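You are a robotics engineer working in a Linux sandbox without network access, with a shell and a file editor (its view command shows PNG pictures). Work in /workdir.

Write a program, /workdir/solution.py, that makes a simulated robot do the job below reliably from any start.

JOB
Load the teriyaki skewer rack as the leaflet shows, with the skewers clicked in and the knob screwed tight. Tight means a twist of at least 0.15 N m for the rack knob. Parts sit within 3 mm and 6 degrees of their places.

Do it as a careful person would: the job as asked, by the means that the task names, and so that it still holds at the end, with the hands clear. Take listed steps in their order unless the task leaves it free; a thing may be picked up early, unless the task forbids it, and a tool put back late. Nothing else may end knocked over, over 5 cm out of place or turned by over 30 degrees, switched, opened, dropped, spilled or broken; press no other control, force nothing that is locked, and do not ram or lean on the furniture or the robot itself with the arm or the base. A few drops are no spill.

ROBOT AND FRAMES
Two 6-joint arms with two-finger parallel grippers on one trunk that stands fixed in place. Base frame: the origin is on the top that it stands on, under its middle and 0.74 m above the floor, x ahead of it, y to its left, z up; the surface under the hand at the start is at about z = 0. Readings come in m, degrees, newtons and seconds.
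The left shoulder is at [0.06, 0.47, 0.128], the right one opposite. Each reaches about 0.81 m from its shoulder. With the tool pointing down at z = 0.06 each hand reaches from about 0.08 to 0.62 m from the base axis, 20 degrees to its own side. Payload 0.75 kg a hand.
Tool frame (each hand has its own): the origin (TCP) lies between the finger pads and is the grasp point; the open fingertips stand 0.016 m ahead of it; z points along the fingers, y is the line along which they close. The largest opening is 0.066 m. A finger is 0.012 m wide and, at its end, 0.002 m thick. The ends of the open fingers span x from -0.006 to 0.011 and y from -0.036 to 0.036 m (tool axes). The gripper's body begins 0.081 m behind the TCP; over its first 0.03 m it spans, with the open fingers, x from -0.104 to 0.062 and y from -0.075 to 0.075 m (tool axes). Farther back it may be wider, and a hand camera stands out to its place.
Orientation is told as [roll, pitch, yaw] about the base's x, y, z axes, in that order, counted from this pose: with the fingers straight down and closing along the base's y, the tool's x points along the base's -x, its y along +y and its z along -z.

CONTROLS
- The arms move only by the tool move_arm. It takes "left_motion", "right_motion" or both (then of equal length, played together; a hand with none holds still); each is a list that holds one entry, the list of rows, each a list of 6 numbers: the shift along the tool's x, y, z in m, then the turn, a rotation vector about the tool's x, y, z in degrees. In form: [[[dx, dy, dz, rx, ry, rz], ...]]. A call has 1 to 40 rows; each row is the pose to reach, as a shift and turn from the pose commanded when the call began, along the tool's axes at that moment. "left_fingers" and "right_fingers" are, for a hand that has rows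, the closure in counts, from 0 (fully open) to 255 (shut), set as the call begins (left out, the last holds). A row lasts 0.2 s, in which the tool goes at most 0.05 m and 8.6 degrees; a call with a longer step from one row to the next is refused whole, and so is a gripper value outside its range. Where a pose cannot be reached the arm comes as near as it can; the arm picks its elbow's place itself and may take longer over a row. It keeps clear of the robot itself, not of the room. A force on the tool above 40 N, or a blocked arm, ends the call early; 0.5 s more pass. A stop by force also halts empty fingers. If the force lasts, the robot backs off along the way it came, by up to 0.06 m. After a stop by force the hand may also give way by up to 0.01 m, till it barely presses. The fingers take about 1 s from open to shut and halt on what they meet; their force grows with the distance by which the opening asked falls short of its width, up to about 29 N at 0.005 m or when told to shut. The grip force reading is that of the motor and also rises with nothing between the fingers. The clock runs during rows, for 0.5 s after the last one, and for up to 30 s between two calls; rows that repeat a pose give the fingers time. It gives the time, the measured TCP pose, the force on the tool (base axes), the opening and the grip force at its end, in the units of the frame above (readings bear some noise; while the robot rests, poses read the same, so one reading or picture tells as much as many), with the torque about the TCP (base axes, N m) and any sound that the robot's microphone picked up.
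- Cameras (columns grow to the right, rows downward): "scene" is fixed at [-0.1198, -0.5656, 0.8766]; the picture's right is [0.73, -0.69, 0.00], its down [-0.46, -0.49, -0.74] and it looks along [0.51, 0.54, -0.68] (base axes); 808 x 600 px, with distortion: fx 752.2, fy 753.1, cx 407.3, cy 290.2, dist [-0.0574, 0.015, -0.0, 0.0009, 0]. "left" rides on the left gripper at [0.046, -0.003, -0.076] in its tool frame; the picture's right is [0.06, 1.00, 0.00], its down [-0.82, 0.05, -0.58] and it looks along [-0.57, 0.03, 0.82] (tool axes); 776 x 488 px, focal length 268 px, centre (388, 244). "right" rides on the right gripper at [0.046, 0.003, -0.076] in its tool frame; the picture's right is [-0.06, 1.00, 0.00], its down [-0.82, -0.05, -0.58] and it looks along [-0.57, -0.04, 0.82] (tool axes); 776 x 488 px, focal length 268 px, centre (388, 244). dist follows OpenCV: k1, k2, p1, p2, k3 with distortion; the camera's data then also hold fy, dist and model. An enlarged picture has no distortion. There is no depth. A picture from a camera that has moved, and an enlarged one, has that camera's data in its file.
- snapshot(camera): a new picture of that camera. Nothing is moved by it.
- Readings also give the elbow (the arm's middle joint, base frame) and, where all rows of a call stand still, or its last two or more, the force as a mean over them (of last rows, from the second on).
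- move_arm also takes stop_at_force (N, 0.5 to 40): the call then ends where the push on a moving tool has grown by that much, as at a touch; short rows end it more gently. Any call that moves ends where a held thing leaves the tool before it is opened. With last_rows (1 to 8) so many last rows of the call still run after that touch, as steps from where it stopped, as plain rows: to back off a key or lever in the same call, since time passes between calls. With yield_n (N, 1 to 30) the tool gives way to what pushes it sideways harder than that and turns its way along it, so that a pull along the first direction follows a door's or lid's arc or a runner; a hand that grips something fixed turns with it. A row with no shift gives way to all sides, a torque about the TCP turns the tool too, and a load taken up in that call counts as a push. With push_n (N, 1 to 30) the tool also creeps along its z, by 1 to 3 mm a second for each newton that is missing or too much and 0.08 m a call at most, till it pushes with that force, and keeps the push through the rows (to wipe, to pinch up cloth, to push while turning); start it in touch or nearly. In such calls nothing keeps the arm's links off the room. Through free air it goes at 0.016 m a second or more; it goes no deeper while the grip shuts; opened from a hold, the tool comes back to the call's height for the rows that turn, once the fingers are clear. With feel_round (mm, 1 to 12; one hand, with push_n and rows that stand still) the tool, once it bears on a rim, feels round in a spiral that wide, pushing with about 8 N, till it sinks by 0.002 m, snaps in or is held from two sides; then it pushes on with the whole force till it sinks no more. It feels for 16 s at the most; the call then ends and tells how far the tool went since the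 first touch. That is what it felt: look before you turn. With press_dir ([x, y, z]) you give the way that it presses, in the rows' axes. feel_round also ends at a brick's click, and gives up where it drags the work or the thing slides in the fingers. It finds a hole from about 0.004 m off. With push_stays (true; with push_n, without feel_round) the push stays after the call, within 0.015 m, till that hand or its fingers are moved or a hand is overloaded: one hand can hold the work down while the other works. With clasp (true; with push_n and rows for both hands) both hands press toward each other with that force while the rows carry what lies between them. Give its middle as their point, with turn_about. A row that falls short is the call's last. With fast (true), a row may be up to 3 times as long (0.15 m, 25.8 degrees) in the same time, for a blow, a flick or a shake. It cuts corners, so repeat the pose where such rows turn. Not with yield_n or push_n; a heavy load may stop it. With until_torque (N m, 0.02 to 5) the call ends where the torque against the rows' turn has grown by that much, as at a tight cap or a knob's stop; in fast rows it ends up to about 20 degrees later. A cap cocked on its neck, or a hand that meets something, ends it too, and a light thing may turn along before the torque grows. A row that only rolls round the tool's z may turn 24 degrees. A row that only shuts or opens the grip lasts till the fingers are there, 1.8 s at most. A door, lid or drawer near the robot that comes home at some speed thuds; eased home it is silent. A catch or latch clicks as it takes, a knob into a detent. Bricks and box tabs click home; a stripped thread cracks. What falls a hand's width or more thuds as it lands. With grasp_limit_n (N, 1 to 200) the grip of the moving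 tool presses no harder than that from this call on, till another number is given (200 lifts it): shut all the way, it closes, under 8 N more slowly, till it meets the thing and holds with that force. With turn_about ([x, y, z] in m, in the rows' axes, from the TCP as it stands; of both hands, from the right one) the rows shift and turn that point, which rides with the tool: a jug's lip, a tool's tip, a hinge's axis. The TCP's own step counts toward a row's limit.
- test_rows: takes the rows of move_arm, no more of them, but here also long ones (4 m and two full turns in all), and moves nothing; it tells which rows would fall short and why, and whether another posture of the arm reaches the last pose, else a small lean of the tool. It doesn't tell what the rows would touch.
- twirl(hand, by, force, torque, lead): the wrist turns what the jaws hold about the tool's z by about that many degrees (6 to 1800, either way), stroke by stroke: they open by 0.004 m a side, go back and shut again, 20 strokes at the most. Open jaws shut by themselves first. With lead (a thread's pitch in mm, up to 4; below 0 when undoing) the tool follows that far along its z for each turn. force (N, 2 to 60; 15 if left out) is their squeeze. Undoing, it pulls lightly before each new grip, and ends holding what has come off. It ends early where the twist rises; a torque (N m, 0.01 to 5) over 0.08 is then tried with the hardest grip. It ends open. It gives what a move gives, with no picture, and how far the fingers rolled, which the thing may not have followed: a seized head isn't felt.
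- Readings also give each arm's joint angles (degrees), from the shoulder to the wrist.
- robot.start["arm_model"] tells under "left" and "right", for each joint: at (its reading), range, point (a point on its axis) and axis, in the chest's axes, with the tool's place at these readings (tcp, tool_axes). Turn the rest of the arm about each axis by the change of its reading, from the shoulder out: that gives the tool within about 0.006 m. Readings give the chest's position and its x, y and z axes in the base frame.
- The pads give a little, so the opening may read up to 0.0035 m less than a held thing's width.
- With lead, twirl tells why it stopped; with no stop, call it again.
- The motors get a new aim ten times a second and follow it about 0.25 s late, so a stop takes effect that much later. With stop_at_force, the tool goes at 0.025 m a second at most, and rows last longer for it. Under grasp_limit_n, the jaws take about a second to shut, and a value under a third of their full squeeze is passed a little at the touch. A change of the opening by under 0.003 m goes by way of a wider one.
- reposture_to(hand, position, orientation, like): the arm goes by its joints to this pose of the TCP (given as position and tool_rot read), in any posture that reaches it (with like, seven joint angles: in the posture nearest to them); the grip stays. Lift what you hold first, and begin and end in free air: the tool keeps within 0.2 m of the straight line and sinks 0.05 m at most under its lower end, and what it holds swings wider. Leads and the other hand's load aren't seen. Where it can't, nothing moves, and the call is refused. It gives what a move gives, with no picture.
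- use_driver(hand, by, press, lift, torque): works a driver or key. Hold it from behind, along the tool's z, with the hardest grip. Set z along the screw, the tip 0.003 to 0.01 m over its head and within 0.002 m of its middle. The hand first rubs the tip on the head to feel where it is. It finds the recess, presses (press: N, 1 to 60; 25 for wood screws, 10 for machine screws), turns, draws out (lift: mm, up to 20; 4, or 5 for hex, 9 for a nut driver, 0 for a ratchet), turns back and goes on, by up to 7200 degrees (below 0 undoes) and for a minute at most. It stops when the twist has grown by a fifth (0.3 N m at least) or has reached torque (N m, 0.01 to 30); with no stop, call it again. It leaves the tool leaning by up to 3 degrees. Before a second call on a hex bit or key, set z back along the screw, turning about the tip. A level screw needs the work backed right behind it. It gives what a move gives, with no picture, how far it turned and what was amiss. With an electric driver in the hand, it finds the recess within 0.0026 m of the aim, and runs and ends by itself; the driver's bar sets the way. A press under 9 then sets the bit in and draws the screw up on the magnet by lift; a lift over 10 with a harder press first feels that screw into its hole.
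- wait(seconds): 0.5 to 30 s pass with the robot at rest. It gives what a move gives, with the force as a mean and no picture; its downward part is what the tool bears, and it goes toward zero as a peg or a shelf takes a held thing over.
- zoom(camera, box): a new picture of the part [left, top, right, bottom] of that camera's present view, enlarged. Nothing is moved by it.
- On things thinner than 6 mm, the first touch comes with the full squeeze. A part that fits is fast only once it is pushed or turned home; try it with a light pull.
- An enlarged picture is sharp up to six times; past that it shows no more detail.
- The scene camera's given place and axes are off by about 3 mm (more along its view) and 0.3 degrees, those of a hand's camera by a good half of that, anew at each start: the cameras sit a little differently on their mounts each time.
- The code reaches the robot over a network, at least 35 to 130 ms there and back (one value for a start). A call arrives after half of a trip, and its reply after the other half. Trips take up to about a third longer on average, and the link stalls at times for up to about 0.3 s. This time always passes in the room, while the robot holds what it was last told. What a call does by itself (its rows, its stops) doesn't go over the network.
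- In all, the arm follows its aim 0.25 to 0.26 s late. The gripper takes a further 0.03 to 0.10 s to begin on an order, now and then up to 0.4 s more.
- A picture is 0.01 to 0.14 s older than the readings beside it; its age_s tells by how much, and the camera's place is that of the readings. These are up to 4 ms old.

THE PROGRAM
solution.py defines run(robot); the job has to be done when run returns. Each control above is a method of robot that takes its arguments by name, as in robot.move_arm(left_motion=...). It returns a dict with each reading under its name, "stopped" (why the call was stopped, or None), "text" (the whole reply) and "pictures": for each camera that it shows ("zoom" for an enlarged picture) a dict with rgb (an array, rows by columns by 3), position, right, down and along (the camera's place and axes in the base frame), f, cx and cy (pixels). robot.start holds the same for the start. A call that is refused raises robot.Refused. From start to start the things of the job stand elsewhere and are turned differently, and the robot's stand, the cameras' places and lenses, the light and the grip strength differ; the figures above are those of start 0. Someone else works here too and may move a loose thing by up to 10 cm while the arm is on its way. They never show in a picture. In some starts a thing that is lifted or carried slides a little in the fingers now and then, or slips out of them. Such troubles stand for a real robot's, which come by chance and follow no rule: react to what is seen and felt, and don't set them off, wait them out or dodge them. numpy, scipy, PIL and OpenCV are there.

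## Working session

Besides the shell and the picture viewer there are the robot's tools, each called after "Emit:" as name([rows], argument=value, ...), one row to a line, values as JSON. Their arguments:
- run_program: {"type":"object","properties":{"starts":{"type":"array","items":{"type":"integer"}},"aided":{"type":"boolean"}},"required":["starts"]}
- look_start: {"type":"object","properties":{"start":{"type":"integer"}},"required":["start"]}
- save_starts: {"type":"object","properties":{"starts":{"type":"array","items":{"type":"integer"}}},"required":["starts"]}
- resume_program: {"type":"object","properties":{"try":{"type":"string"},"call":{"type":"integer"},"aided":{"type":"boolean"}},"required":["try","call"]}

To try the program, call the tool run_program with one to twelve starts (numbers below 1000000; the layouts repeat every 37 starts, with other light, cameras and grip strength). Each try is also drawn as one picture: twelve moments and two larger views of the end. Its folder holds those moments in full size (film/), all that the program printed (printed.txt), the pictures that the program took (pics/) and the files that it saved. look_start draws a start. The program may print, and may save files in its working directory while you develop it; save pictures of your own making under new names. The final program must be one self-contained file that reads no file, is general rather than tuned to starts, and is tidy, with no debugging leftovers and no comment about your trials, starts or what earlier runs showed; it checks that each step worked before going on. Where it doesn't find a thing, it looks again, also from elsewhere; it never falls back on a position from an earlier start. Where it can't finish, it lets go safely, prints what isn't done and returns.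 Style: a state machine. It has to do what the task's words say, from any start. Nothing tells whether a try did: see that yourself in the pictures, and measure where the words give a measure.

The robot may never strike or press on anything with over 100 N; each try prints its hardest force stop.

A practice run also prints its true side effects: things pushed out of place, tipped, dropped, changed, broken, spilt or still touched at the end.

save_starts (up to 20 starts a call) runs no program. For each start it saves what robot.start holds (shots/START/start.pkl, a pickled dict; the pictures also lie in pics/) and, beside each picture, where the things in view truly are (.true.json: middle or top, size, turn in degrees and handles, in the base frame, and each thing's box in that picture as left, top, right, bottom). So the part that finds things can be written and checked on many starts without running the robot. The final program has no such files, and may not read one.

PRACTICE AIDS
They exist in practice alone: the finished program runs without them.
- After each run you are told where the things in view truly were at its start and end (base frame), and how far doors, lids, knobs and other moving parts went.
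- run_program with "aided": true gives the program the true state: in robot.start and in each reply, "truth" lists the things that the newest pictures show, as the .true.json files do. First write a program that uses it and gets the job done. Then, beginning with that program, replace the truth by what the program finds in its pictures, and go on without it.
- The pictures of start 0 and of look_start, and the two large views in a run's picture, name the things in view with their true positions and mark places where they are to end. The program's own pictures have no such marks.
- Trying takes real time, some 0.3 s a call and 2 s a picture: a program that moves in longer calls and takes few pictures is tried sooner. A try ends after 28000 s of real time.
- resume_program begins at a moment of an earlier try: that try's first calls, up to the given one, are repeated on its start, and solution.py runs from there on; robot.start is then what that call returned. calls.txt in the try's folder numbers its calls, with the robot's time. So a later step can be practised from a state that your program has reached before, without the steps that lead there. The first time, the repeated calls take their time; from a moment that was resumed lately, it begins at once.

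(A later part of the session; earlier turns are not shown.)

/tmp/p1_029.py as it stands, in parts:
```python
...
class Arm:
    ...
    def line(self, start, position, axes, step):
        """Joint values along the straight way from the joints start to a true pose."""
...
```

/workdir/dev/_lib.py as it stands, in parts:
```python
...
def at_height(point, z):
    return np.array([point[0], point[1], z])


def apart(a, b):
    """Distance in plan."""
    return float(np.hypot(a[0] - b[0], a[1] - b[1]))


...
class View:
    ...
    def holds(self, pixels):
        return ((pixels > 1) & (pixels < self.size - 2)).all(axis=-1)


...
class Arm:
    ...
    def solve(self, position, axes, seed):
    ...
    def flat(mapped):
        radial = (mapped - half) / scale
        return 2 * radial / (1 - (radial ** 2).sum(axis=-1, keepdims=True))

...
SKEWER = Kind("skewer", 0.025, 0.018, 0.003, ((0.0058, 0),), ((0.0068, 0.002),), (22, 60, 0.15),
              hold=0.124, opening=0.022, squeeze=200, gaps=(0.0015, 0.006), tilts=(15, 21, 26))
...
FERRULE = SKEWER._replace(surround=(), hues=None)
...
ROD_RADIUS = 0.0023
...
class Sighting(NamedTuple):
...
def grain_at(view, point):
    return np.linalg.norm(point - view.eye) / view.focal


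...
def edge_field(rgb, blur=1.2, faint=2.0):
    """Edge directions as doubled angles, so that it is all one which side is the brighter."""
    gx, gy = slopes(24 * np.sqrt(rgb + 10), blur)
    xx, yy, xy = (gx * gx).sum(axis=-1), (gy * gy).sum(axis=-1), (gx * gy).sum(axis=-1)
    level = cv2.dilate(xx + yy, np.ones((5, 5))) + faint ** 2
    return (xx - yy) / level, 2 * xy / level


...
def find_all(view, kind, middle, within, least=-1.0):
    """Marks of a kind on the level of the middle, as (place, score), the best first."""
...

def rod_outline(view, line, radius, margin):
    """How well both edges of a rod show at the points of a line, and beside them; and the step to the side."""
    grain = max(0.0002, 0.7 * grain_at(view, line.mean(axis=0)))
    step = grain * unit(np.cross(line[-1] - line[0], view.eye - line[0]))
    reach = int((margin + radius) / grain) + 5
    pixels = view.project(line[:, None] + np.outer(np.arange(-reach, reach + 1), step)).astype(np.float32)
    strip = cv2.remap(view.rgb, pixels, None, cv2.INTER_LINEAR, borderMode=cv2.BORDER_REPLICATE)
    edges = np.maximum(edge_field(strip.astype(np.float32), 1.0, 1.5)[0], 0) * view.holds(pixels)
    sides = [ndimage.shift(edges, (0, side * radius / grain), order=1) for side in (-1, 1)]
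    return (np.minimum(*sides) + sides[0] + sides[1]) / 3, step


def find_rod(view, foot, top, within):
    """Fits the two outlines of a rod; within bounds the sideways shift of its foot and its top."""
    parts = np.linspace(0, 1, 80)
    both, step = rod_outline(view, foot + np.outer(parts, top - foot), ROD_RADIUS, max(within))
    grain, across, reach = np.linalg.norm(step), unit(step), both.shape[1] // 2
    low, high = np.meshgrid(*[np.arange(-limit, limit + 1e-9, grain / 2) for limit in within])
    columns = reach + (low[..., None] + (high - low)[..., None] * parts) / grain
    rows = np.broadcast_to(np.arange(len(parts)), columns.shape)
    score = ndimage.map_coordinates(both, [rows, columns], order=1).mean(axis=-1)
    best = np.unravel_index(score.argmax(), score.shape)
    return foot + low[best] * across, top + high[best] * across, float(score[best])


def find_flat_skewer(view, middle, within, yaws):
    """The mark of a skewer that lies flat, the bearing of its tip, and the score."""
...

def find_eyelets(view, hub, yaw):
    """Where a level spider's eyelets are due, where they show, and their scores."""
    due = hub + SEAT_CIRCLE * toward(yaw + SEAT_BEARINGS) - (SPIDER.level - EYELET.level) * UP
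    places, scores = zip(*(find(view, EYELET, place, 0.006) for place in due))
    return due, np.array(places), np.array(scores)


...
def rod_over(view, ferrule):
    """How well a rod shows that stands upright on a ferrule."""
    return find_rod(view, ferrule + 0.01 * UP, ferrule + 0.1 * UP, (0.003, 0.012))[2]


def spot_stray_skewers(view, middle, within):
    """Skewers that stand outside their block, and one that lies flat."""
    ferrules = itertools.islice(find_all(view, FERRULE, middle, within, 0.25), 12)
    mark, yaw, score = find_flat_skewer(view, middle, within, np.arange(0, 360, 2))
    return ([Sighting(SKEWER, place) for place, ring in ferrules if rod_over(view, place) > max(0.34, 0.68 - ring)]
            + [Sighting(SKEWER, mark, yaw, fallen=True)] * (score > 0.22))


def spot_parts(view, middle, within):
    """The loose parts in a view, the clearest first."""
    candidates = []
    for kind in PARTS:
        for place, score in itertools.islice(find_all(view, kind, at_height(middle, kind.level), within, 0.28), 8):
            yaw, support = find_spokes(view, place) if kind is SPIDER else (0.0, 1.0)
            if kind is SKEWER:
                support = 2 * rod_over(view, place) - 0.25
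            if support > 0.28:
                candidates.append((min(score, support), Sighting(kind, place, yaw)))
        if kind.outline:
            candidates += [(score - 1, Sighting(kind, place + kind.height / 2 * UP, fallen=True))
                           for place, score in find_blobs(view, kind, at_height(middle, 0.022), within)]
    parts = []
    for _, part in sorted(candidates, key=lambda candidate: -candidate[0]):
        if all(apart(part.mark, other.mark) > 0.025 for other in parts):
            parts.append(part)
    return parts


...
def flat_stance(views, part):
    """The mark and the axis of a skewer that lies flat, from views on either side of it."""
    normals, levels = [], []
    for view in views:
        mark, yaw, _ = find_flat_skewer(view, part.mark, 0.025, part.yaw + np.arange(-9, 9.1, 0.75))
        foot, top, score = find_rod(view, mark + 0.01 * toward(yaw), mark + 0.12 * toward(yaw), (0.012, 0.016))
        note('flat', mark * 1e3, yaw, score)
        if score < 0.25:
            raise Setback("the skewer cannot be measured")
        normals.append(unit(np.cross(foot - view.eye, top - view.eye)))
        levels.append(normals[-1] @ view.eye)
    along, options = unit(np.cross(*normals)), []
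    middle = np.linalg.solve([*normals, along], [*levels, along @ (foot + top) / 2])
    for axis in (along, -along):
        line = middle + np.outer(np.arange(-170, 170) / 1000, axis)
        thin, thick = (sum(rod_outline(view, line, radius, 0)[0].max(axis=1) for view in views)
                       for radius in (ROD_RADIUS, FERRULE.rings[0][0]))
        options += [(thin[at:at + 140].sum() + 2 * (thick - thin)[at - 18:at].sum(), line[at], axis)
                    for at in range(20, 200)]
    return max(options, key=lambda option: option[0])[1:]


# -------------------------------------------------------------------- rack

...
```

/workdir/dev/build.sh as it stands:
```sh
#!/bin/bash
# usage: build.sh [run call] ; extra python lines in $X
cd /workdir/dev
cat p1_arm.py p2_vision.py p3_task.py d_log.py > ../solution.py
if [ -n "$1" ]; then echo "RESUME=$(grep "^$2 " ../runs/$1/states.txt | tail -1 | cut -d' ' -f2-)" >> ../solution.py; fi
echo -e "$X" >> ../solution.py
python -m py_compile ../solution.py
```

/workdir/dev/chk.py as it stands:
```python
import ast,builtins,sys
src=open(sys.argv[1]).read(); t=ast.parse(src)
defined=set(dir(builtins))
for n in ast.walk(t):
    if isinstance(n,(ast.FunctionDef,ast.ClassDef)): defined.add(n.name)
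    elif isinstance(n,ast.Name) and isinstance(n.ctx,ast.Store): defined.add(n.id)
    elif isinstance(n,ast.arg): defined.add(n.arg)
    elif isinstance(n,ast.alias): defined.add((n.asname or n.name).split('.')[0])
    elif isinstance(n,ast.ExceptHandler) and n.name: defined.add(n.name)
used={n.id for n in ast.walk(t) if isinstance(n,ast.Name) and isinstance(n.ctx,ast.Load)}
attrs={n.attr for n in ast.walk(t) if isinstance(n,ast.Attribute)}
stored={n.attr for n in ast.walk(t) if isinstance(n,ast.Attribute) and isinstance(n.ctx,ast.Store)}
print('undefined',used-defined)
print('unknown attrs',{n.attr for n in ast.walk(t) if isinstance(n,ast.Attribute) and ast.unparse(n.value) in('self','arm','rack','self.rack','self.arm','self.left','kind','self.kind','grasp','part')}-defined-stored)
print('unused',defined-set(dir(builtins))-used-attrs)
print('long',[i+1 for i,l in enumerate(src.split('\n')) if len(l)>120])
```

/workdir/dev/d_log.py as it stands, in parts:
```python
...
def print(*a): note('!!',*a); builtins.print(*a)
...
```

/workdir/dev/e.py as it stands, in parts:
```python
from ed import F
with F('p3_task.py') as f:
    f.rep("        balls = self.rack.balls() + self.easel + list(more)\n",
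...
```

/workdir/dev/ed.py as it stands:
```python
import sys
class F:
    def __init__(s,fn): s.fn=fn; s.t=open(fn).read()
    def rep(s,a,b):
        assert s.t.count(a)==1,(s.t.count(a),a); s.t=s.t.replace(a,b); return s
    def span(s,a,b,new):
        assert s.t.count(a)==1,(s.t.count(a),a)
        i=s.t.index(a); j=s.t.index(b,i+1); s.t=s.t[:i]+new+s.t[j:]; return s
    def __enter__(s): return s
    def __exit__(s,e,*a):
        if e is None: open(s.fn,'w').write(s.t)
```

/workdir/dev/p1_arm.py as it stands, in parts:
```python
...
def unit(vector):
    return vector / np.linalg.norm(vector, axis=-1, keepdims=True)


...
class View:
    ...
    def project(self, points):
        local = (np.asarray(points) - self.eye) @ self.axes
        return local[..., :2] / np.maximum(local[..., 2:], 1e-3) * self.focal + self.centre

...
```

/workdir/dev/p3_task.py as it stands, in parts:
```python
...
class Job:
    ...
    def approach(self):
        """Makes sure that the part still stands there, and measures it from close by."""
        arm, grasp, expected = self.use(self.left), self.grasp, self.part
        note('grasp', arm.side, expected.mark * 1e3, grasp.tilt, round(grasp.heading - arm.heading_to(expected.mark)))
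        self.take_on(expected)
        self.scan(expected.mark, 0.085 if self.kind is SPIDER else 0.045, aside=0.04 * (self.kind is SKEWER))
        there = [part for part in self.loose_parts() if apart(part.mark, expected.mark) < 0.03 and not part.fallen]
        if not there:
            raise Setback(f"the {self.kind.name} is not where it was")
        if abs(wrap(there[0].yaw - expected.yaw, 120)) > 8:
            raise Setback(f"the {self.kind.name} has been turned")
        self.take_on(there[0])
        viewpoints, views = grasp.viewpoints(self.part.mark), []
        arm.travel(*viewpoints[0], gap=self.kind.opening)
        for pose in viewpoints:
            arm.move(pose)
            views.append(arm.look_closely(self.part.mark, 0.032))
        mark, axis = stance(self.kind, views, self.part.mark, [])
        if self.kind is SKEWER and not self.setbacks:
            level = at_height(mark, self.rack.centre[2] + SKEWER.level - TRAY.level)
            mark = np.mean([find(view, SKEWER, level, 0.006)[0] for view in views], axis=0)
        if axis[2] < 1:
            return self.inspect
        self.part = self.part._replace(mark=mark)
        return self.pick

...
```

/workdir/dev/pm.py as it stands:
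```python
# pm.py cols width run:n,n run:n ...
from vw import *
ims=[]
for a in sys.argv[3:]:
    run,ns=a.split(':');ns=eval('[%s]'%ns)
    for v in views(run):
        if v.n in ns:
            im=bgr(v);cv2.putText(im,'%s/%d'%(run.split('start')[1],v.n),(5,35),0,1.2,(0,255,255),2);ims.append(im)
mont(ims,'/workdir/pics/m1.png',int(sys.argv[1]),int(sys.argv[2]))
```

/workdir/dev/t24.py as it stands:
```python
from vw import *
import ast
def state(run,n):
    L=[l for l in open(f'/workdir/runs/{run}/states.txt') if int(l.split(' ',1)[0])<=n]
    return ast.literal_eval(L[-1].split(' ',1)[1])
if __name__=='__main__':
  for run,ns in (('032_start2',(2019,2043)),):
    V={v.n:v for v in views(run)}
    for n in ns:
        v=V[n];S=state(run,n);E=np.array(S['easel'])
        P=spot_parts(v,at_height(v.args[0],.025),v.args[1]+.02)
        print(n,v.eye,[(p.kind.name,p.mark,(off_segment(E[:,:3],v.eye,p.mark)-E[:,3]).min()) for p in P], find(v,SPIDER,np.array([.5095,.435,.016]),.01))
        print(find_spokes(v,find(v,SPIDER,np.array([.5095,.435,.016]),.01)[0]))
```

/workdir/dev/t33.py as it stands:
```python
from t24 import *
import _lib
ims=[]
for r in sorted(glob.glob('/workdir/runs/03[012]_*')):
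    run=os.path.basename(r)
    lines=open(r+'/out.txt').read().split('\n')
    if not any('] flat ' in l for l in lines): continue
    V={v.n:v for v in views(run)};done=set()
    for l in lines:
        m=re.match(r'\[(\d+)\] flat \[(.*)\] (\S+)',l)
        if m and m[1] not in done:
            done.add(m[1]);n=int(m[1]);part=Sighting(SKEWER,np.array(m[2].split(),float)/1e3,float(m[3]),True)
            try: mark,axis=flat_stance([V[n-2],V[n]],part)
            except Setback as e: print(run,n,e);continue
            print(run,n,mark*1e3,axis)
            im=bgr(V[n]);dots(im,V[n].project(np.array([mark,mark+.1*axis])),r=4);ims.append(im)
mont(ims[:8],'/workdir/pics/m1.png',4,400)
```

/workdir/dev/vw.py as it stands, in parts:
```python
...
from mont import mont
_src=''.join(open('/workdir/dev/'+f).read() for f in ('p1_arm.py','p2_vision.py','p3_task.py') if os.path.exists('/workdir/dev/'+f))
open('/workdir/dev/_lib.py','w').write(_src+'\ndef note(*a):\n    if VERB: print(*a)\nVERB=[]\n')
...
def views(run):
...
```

View /workdir/pics/m1.png

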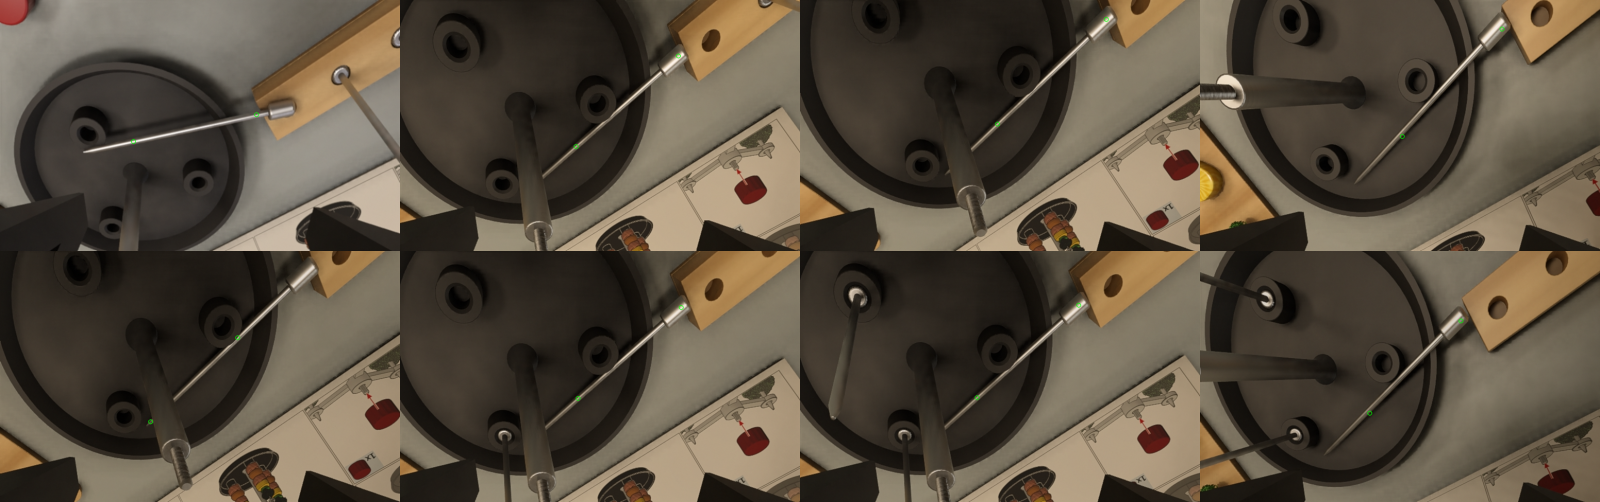

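```bash
cd /workdir/dev; cat > t34.py <<'E'
from t24 import *
C=[('031_start45',113,[399.75,267.95,25.69],[-.39,-.92,.03]),('032_start74',113,[397.55,256.75,27.58],[.103,-.987,-.123]),('032_start74',172,[397.55,256.75,27.58],[.103,-.987,-.123])]
ims=[]
for run,n,m,a in C:
    V={v.n:v for v in views(run)};line=np.array(m)/1e3+np.outer(np.arange(-60,220)/1e3,a)
    for v in (V[n-2],V[n]):
        ac=unit(np.cross(a,v.eye-line[0]));px=v.project(line[:,None]+np.outer(np.arange(-20,21)*.0005,ac)).astype(np.float32)
        s=cv2.remap(v.rgb,px,None,cv2.INTER_LINEAR)
        im=cv2.resize(s.transpose(1,0,2)[:,:,::-1],(1400,82))
        g=np.zeros((50,1400,3),np.uint8)
        sh=np.sqrt(s+10.);d=np.abs(np.diff(sh,axis=1)).sum(-1)
        prof=[np.minimum(d[:,6:11].sum(1),d[:,29:34].sum(1))/15,np.minimum(d[:,13:20].sum(1),d[:,20:27].sum(1))/25]
        for p,c in zip(prof,((0,0,255),(0,255,0))): cv2.polylines(g,[np.c_[np.arange(280)*5,49-49*p.clip(0,1)].astype(int)],0,c)
        ims+= [im,g]
cv2.imwrite('/workdir/pics/m1.png',np.vstack(ims))
E
python t34.py; cp ../pics/m1.png ../pics/m2.png; python pm.py 4 350 031_start40:123,139 031_start41:121 031_start43:121; python -c "
import cv2,numpy as np
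cv2.imwrite('/workdir/pics/m1.png',np.vstack([cv2.imread('/workdir/pics/m2.png'),cv2.imread('/workdir/pics/m1.png')]))"
```

```text
(no output)
```

View /workdir/pics/m1.png

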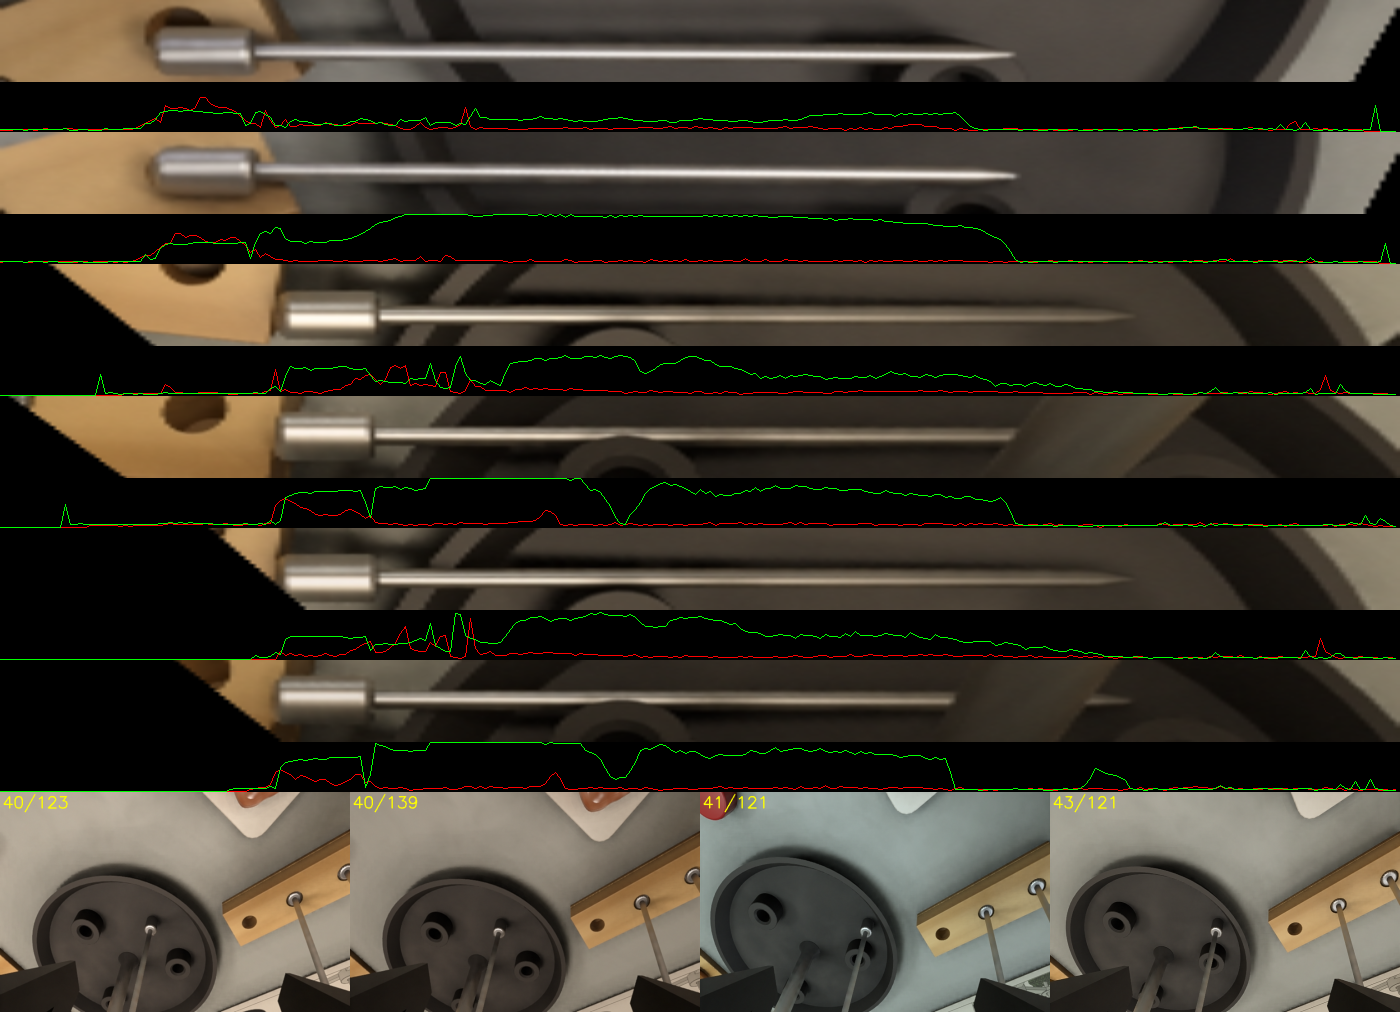

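```bash
cd /workdir/dev; cat > x.py <<'E'
from ed import F
with F('p2_vision.py') as f:
    f.span("def rod_outline(","    low, high = np.meshgrid",'''def strip_along(view, line, reach, grain):
    """The picture along a line, a row for each point; which of its cells are seen; and the direction across."""
    across = unit(np.cross(line[-1] - line[0], view.eye - line[0]))
    pixels = view.project(line[:, None] + np.outer(np.arange(-reach, reach + 1) * grain, across)).astype(np.float32)
    strip = cv2.remap(view.rgb, pixels, None, cv2.INTER_LINEAR, borderMode=cv2.BORDER_REPLICATE)
    return np.float32(strip), view.holds(pixels), across


def find_rod(view, foot, top, within):
    """Fits the two outlines of a rod; within bounds the sideways shift of its foot and its top."""
    grain = max(0.0002, 0.7 * grain_at(view, (foot + top) / 2))
    reach = int((max(within) + ROD_RADIUS) / grain) + 5
    parts = np.linspace(0, 1, 80)
    strip, seen, across = strip_along(view, foot + np.outer(parts, top - foot), reach, grain)
    edges = np.maximum(edge_field(strip, 1.0, 1.5)[0], 0) * seen
    sides = [ndimage.shift(edges, (0, side * ROD_RADIUS / grain), order=1) for side in (-1, 1)]
    both = (np.minimum(*sides) + sides[0] + sides[1]) / 3
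''')
    f.rep('''def find_eyelets(''','''def find_ferrule(views, line):
    """The score and the mark of a skewer that points along a line whose points lie a millimetre apart."""
    strips = np.sqrt([strip_along(view, line, 10, 0.0005)[0] + 10 for view in views])
    shine = np.abs(np.diff(strips, axis=2)).sum(axis=(2, 3)).max(axis=0).clip(0, 16) / 16
    steps = np.median(np.abs(np.gradient(strips, axis=1)).sum(axis=3), axis=2).mean(axis=0).clip(0, 3)
    scores = [shine[at - 18:at + 145].sum() + 10 * min(steps[at], steps[at - 20:at - 17].max())
              for at in range(20, len(line) - 145)]
    return max(scores), line[20 + np.argmax(scores)]


def find_eyelets(''')
    f.span("def spot_stray_skewers(","def spot_parts",'''def spot_stray_skewers(view, middle, within):
    """Skewers that stand outside their block, and one that lies flat."""
    ferrules = [(ring + rod_over(view, place), ring, place) for level in (SKEWER.height, SKEWER.height + 0.009)
                for place, ring in itertools.islice(find_all(view, FERRULE, at_height(middle, level), within, 0.25), 8)]
    mark, yaw, score = find_flat_skewer(view, middle, within, np.arange(0, 360, 2))
    return [Sighting(SKEWER, place) for both, ring, place in sorted(ferrules, key=lambda ferrule: -ferrule[0])
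            if both > max(0.66, ring + 0.33)] + [Sighting(SKEWER, mark, yaw, fallen=True)] * (score > 0.22)


''')
with F('p3_task.py') as f:
    f.span("    along, options = unit(np.cross(*normals)), []","# -------------------------------------------------------------------- rack",'''    along = unit(np.cross(*normals))
    middle = np.linalg.solve([*normals, along], [*levels, along @ (foot + top) / 2])
    return max(((*find_ferrule(views, middle + np.outer(np.arange(-0.18, 0.18, 0.001), axis)), axis)
                for axis in (along, -along)), key=lambda option: option[0])[1:]


''')
E
python x.py; python t33.py; cat t18.py | head -30; cat > t35.py <<'E'
from t24 import *
from multiprocessing import Pool
def f(run):
    o=[]
    for v in views(run):
        if v.by=='scan' and v.kind=='skewer' and v.n>75:
            S=[]
            for p in spot_stray_skewers(v,at_height(v.args[0],.025),v.args[1]+.02):
                if not p.fallen and all(apart(p.mark,q.mark)>.02 for q in S): S.append(p)
            o+=[(v.n,p.mark) for p in S]
    G=[]
    for n,m in o:
        for g in G:
            if apart(g[0],m)<.02: g[1].append(n);break
        else: G.append((m,[n]))
    return run,['(%.0f,%.0f)x%d@%d'%(m[0]*1e3,m[1]*1e3,len(ns),ns[0]) for m,ns in G]
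import _lib; _lib.find_flat_skewer=lambda v,m,w,y:(m,0,0)
with Pool(2) as p:
    for r,g in p.map(f,[f'032_start{s}' for s in (1,2,3,74,79,80,82)]): print(r,*g)
E
python t35.py
```

```text
031_start40 123 the skewer cannot be measured
031_start40 139 the skewer cannot be measured
031_start41 121 the skewer cannot be measured
031_start43 121 the skewer cannot be measured
031_start45 113 [404.08 278.06  25.4 ] [-0.39 -0.92  0.03]
032_start74 113 [398.98 242.93  25.84] [ 0.1  -0.99 -0.12]
032_start74 119 [398.77 244.01  26.83] [ 0.1  -0.99 -0.13]
032_start74 164 [399.11 243.67  25.99] [ 0.1  -0.99 -0.12]
032_start74 172 [398.85 243.95  26.25] [ 0.1  -0.99 -0.13]
032_start74 321 [398.69 243.59  27.36] [ 0.1  -0.99 -0.13]
032_start74 498 [398.97 242.22  25.9 ] [ 0.1  -0.99 -0.12]
032_start74 542 [398.69 242.36  26.29] [ 0.1  -0.99 -0.12]
from vw import *
B=SKEWER._replace(surround=(),hues=None)
for s,lo,hi in ((40,55,120),(41,55,118),(43,55,118),(37,55,130),(45,55,130),(48,55,130)):
    print('==',s)
    for v in views(f'031_start{s}'):
        if v.by=='scan' and lo<v.n<hi:
            o=[]
            for i,(p,sc) in enumerate(itertools.islice(find_all(v,B,at_height(v.args[0],.025),v.args[1]+.02,.25),14)):
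                sup=find_rod(v,p+.01*UP,p+.1*UP,(.002,.006))[2]
                if sup>.2: o.append('#%d(%.0f,%.0f) %.2f/%.2f'%(i,*p[:2]*1e3,sc,sup))
            if o: print(v.n,*o)
032_start1 (429,284)x2@78 (433,243)x1@78 (427,326)x2@127 (151,100)x28@174 (333,102)x12@269 (415,53)x4@335 (175,427)x1@349 (307,-229)x2@388 (305,-97)x1@392
032_start2 (411,283)x1@78 (411,325)x4@78 (411,368)x4@127
032_start3 (418,326)x4@78 (418,285)x3@78 (420,370)x3@111 (404,385)x1@179
032_start74 (408,323)x8@78 (408,281)x1@78 (406,364)x10@109 (354,140)x4@154 (388,195)x1@210 (328,327)x1@228 (218,443)x1@244 (318,-93)x1@253 (386,87)x10@323 (299,142)x8@422
032_start79 (421,288)x1@78 (421,331)x2@78 (421,373)x3@128 (352,217)x22@163 (314,140)x5@301 (407,81)x1@399
032_start80 (415,279)x2@78 (413,322)x2@78 (412,365)x16@129 (396,412)x3@164 (430,390)x5@168 (406,87)x6@216 (373,-284)x1@233 (240,504)x1@312 (331,-161)x1@335
032_start82 (412,334)x6@78 (412,291)x3@78 (410,376)x5@109
```

```bash
cd /workdir/dev; cat > x.py <<'E'
from ed import F
with F('p3_task.py') as f:
    f.rep('''        if not there:
''','''        if not there:
            self.doubted.append(expected.mark)
''')
E
python x.py; X="" ./build.sh; python chk.py ../solution.py | head -20; cat t23.py | head -30
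```

```text
undefined set()
unknown attrs {'_replace'}
unused {'__init__', 'io', '__getattr__', 'run'}
long [986, 1582, 1584, 1760, 1846, 1848, 1859, 1863, 1865, 1872, 1873, 1874, 1880, 1899]
from fk import *
import collections,_lib
rng=np.random.default_rng(1); res=collections.Counter(); log=[]
_lib.note=lambda *a: log.append(a)
def trial(job,kind,c,axis,depth=0):
    job.steps=[(kind,1)]; part=Sighting(kind,c+kind.height/2*axis,0,True); job.part=part
    for arm in map(job.use,job.arms_for(c)):
        for ang in (90,-90,180,0): arm.watch(part.mark,*.075*toward(ang)[:2])
        balls=job.balls(*CLUTTER)
        if job.take_up(axis,balls):
            r=[l for l in log if l[0]=='rescue'][-1]; job.look_for_it=lambda s:s
            try: s=job.put_down(); job.laid_out.pop(); p=[l for l in log if l[0]=='put'][-1]; s='(%.0f,%.0f)x%s'%(*s[:2]*1e3,p[3])
            except Setback: s='NOSPOT'
            return '%s t%d%+d sl%d %s'%(arm.side[0],r[1][1],r[1][3],r[4]*1e3,s)
        if job.draw_out(axis,balls):
            r=[l for l in log if l[0]=='draw'][-1]
            return 'draw %s%s > '%(arm.side[0],r[3:])+trial(job,kind,job.rack.opening_near(c),axis)
    return 'NO'
for s in (37,38,40,43):
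    job=mkjob(f'031_start{s}'); rack=job.rack; all_=list(job.sightings)
    for i in range(14):
        layer=rng.integers(1,6); kind=LAYERS[layer]; rack.loads=[list(LAYERS[:layer+(k==0)]) for k in range(3)]
        job.sightings=[p for p in all_ if p.kind in LAYERS[layer+1:]+(KNOB,SPIDER)]
        while 1:
            if i<9:
                p=at_height(rack.centre+np.r_[rng.uniform(-.07,.07,2),0],.01)
                if .028<apart(p,rack.centre)<.069 and min(apart(p,s) for s in rack.seats)>.038: break
            else:
                p=np.r_[rng.uniform(.08,.46),rng.uniform(-.22,.42),0]
                if apart(p,rack.centre)>.12 and apart(p,job.left.shoulder)>.11 and min(apart(p,q.mark) for q in job.sightings)>.042: break
```

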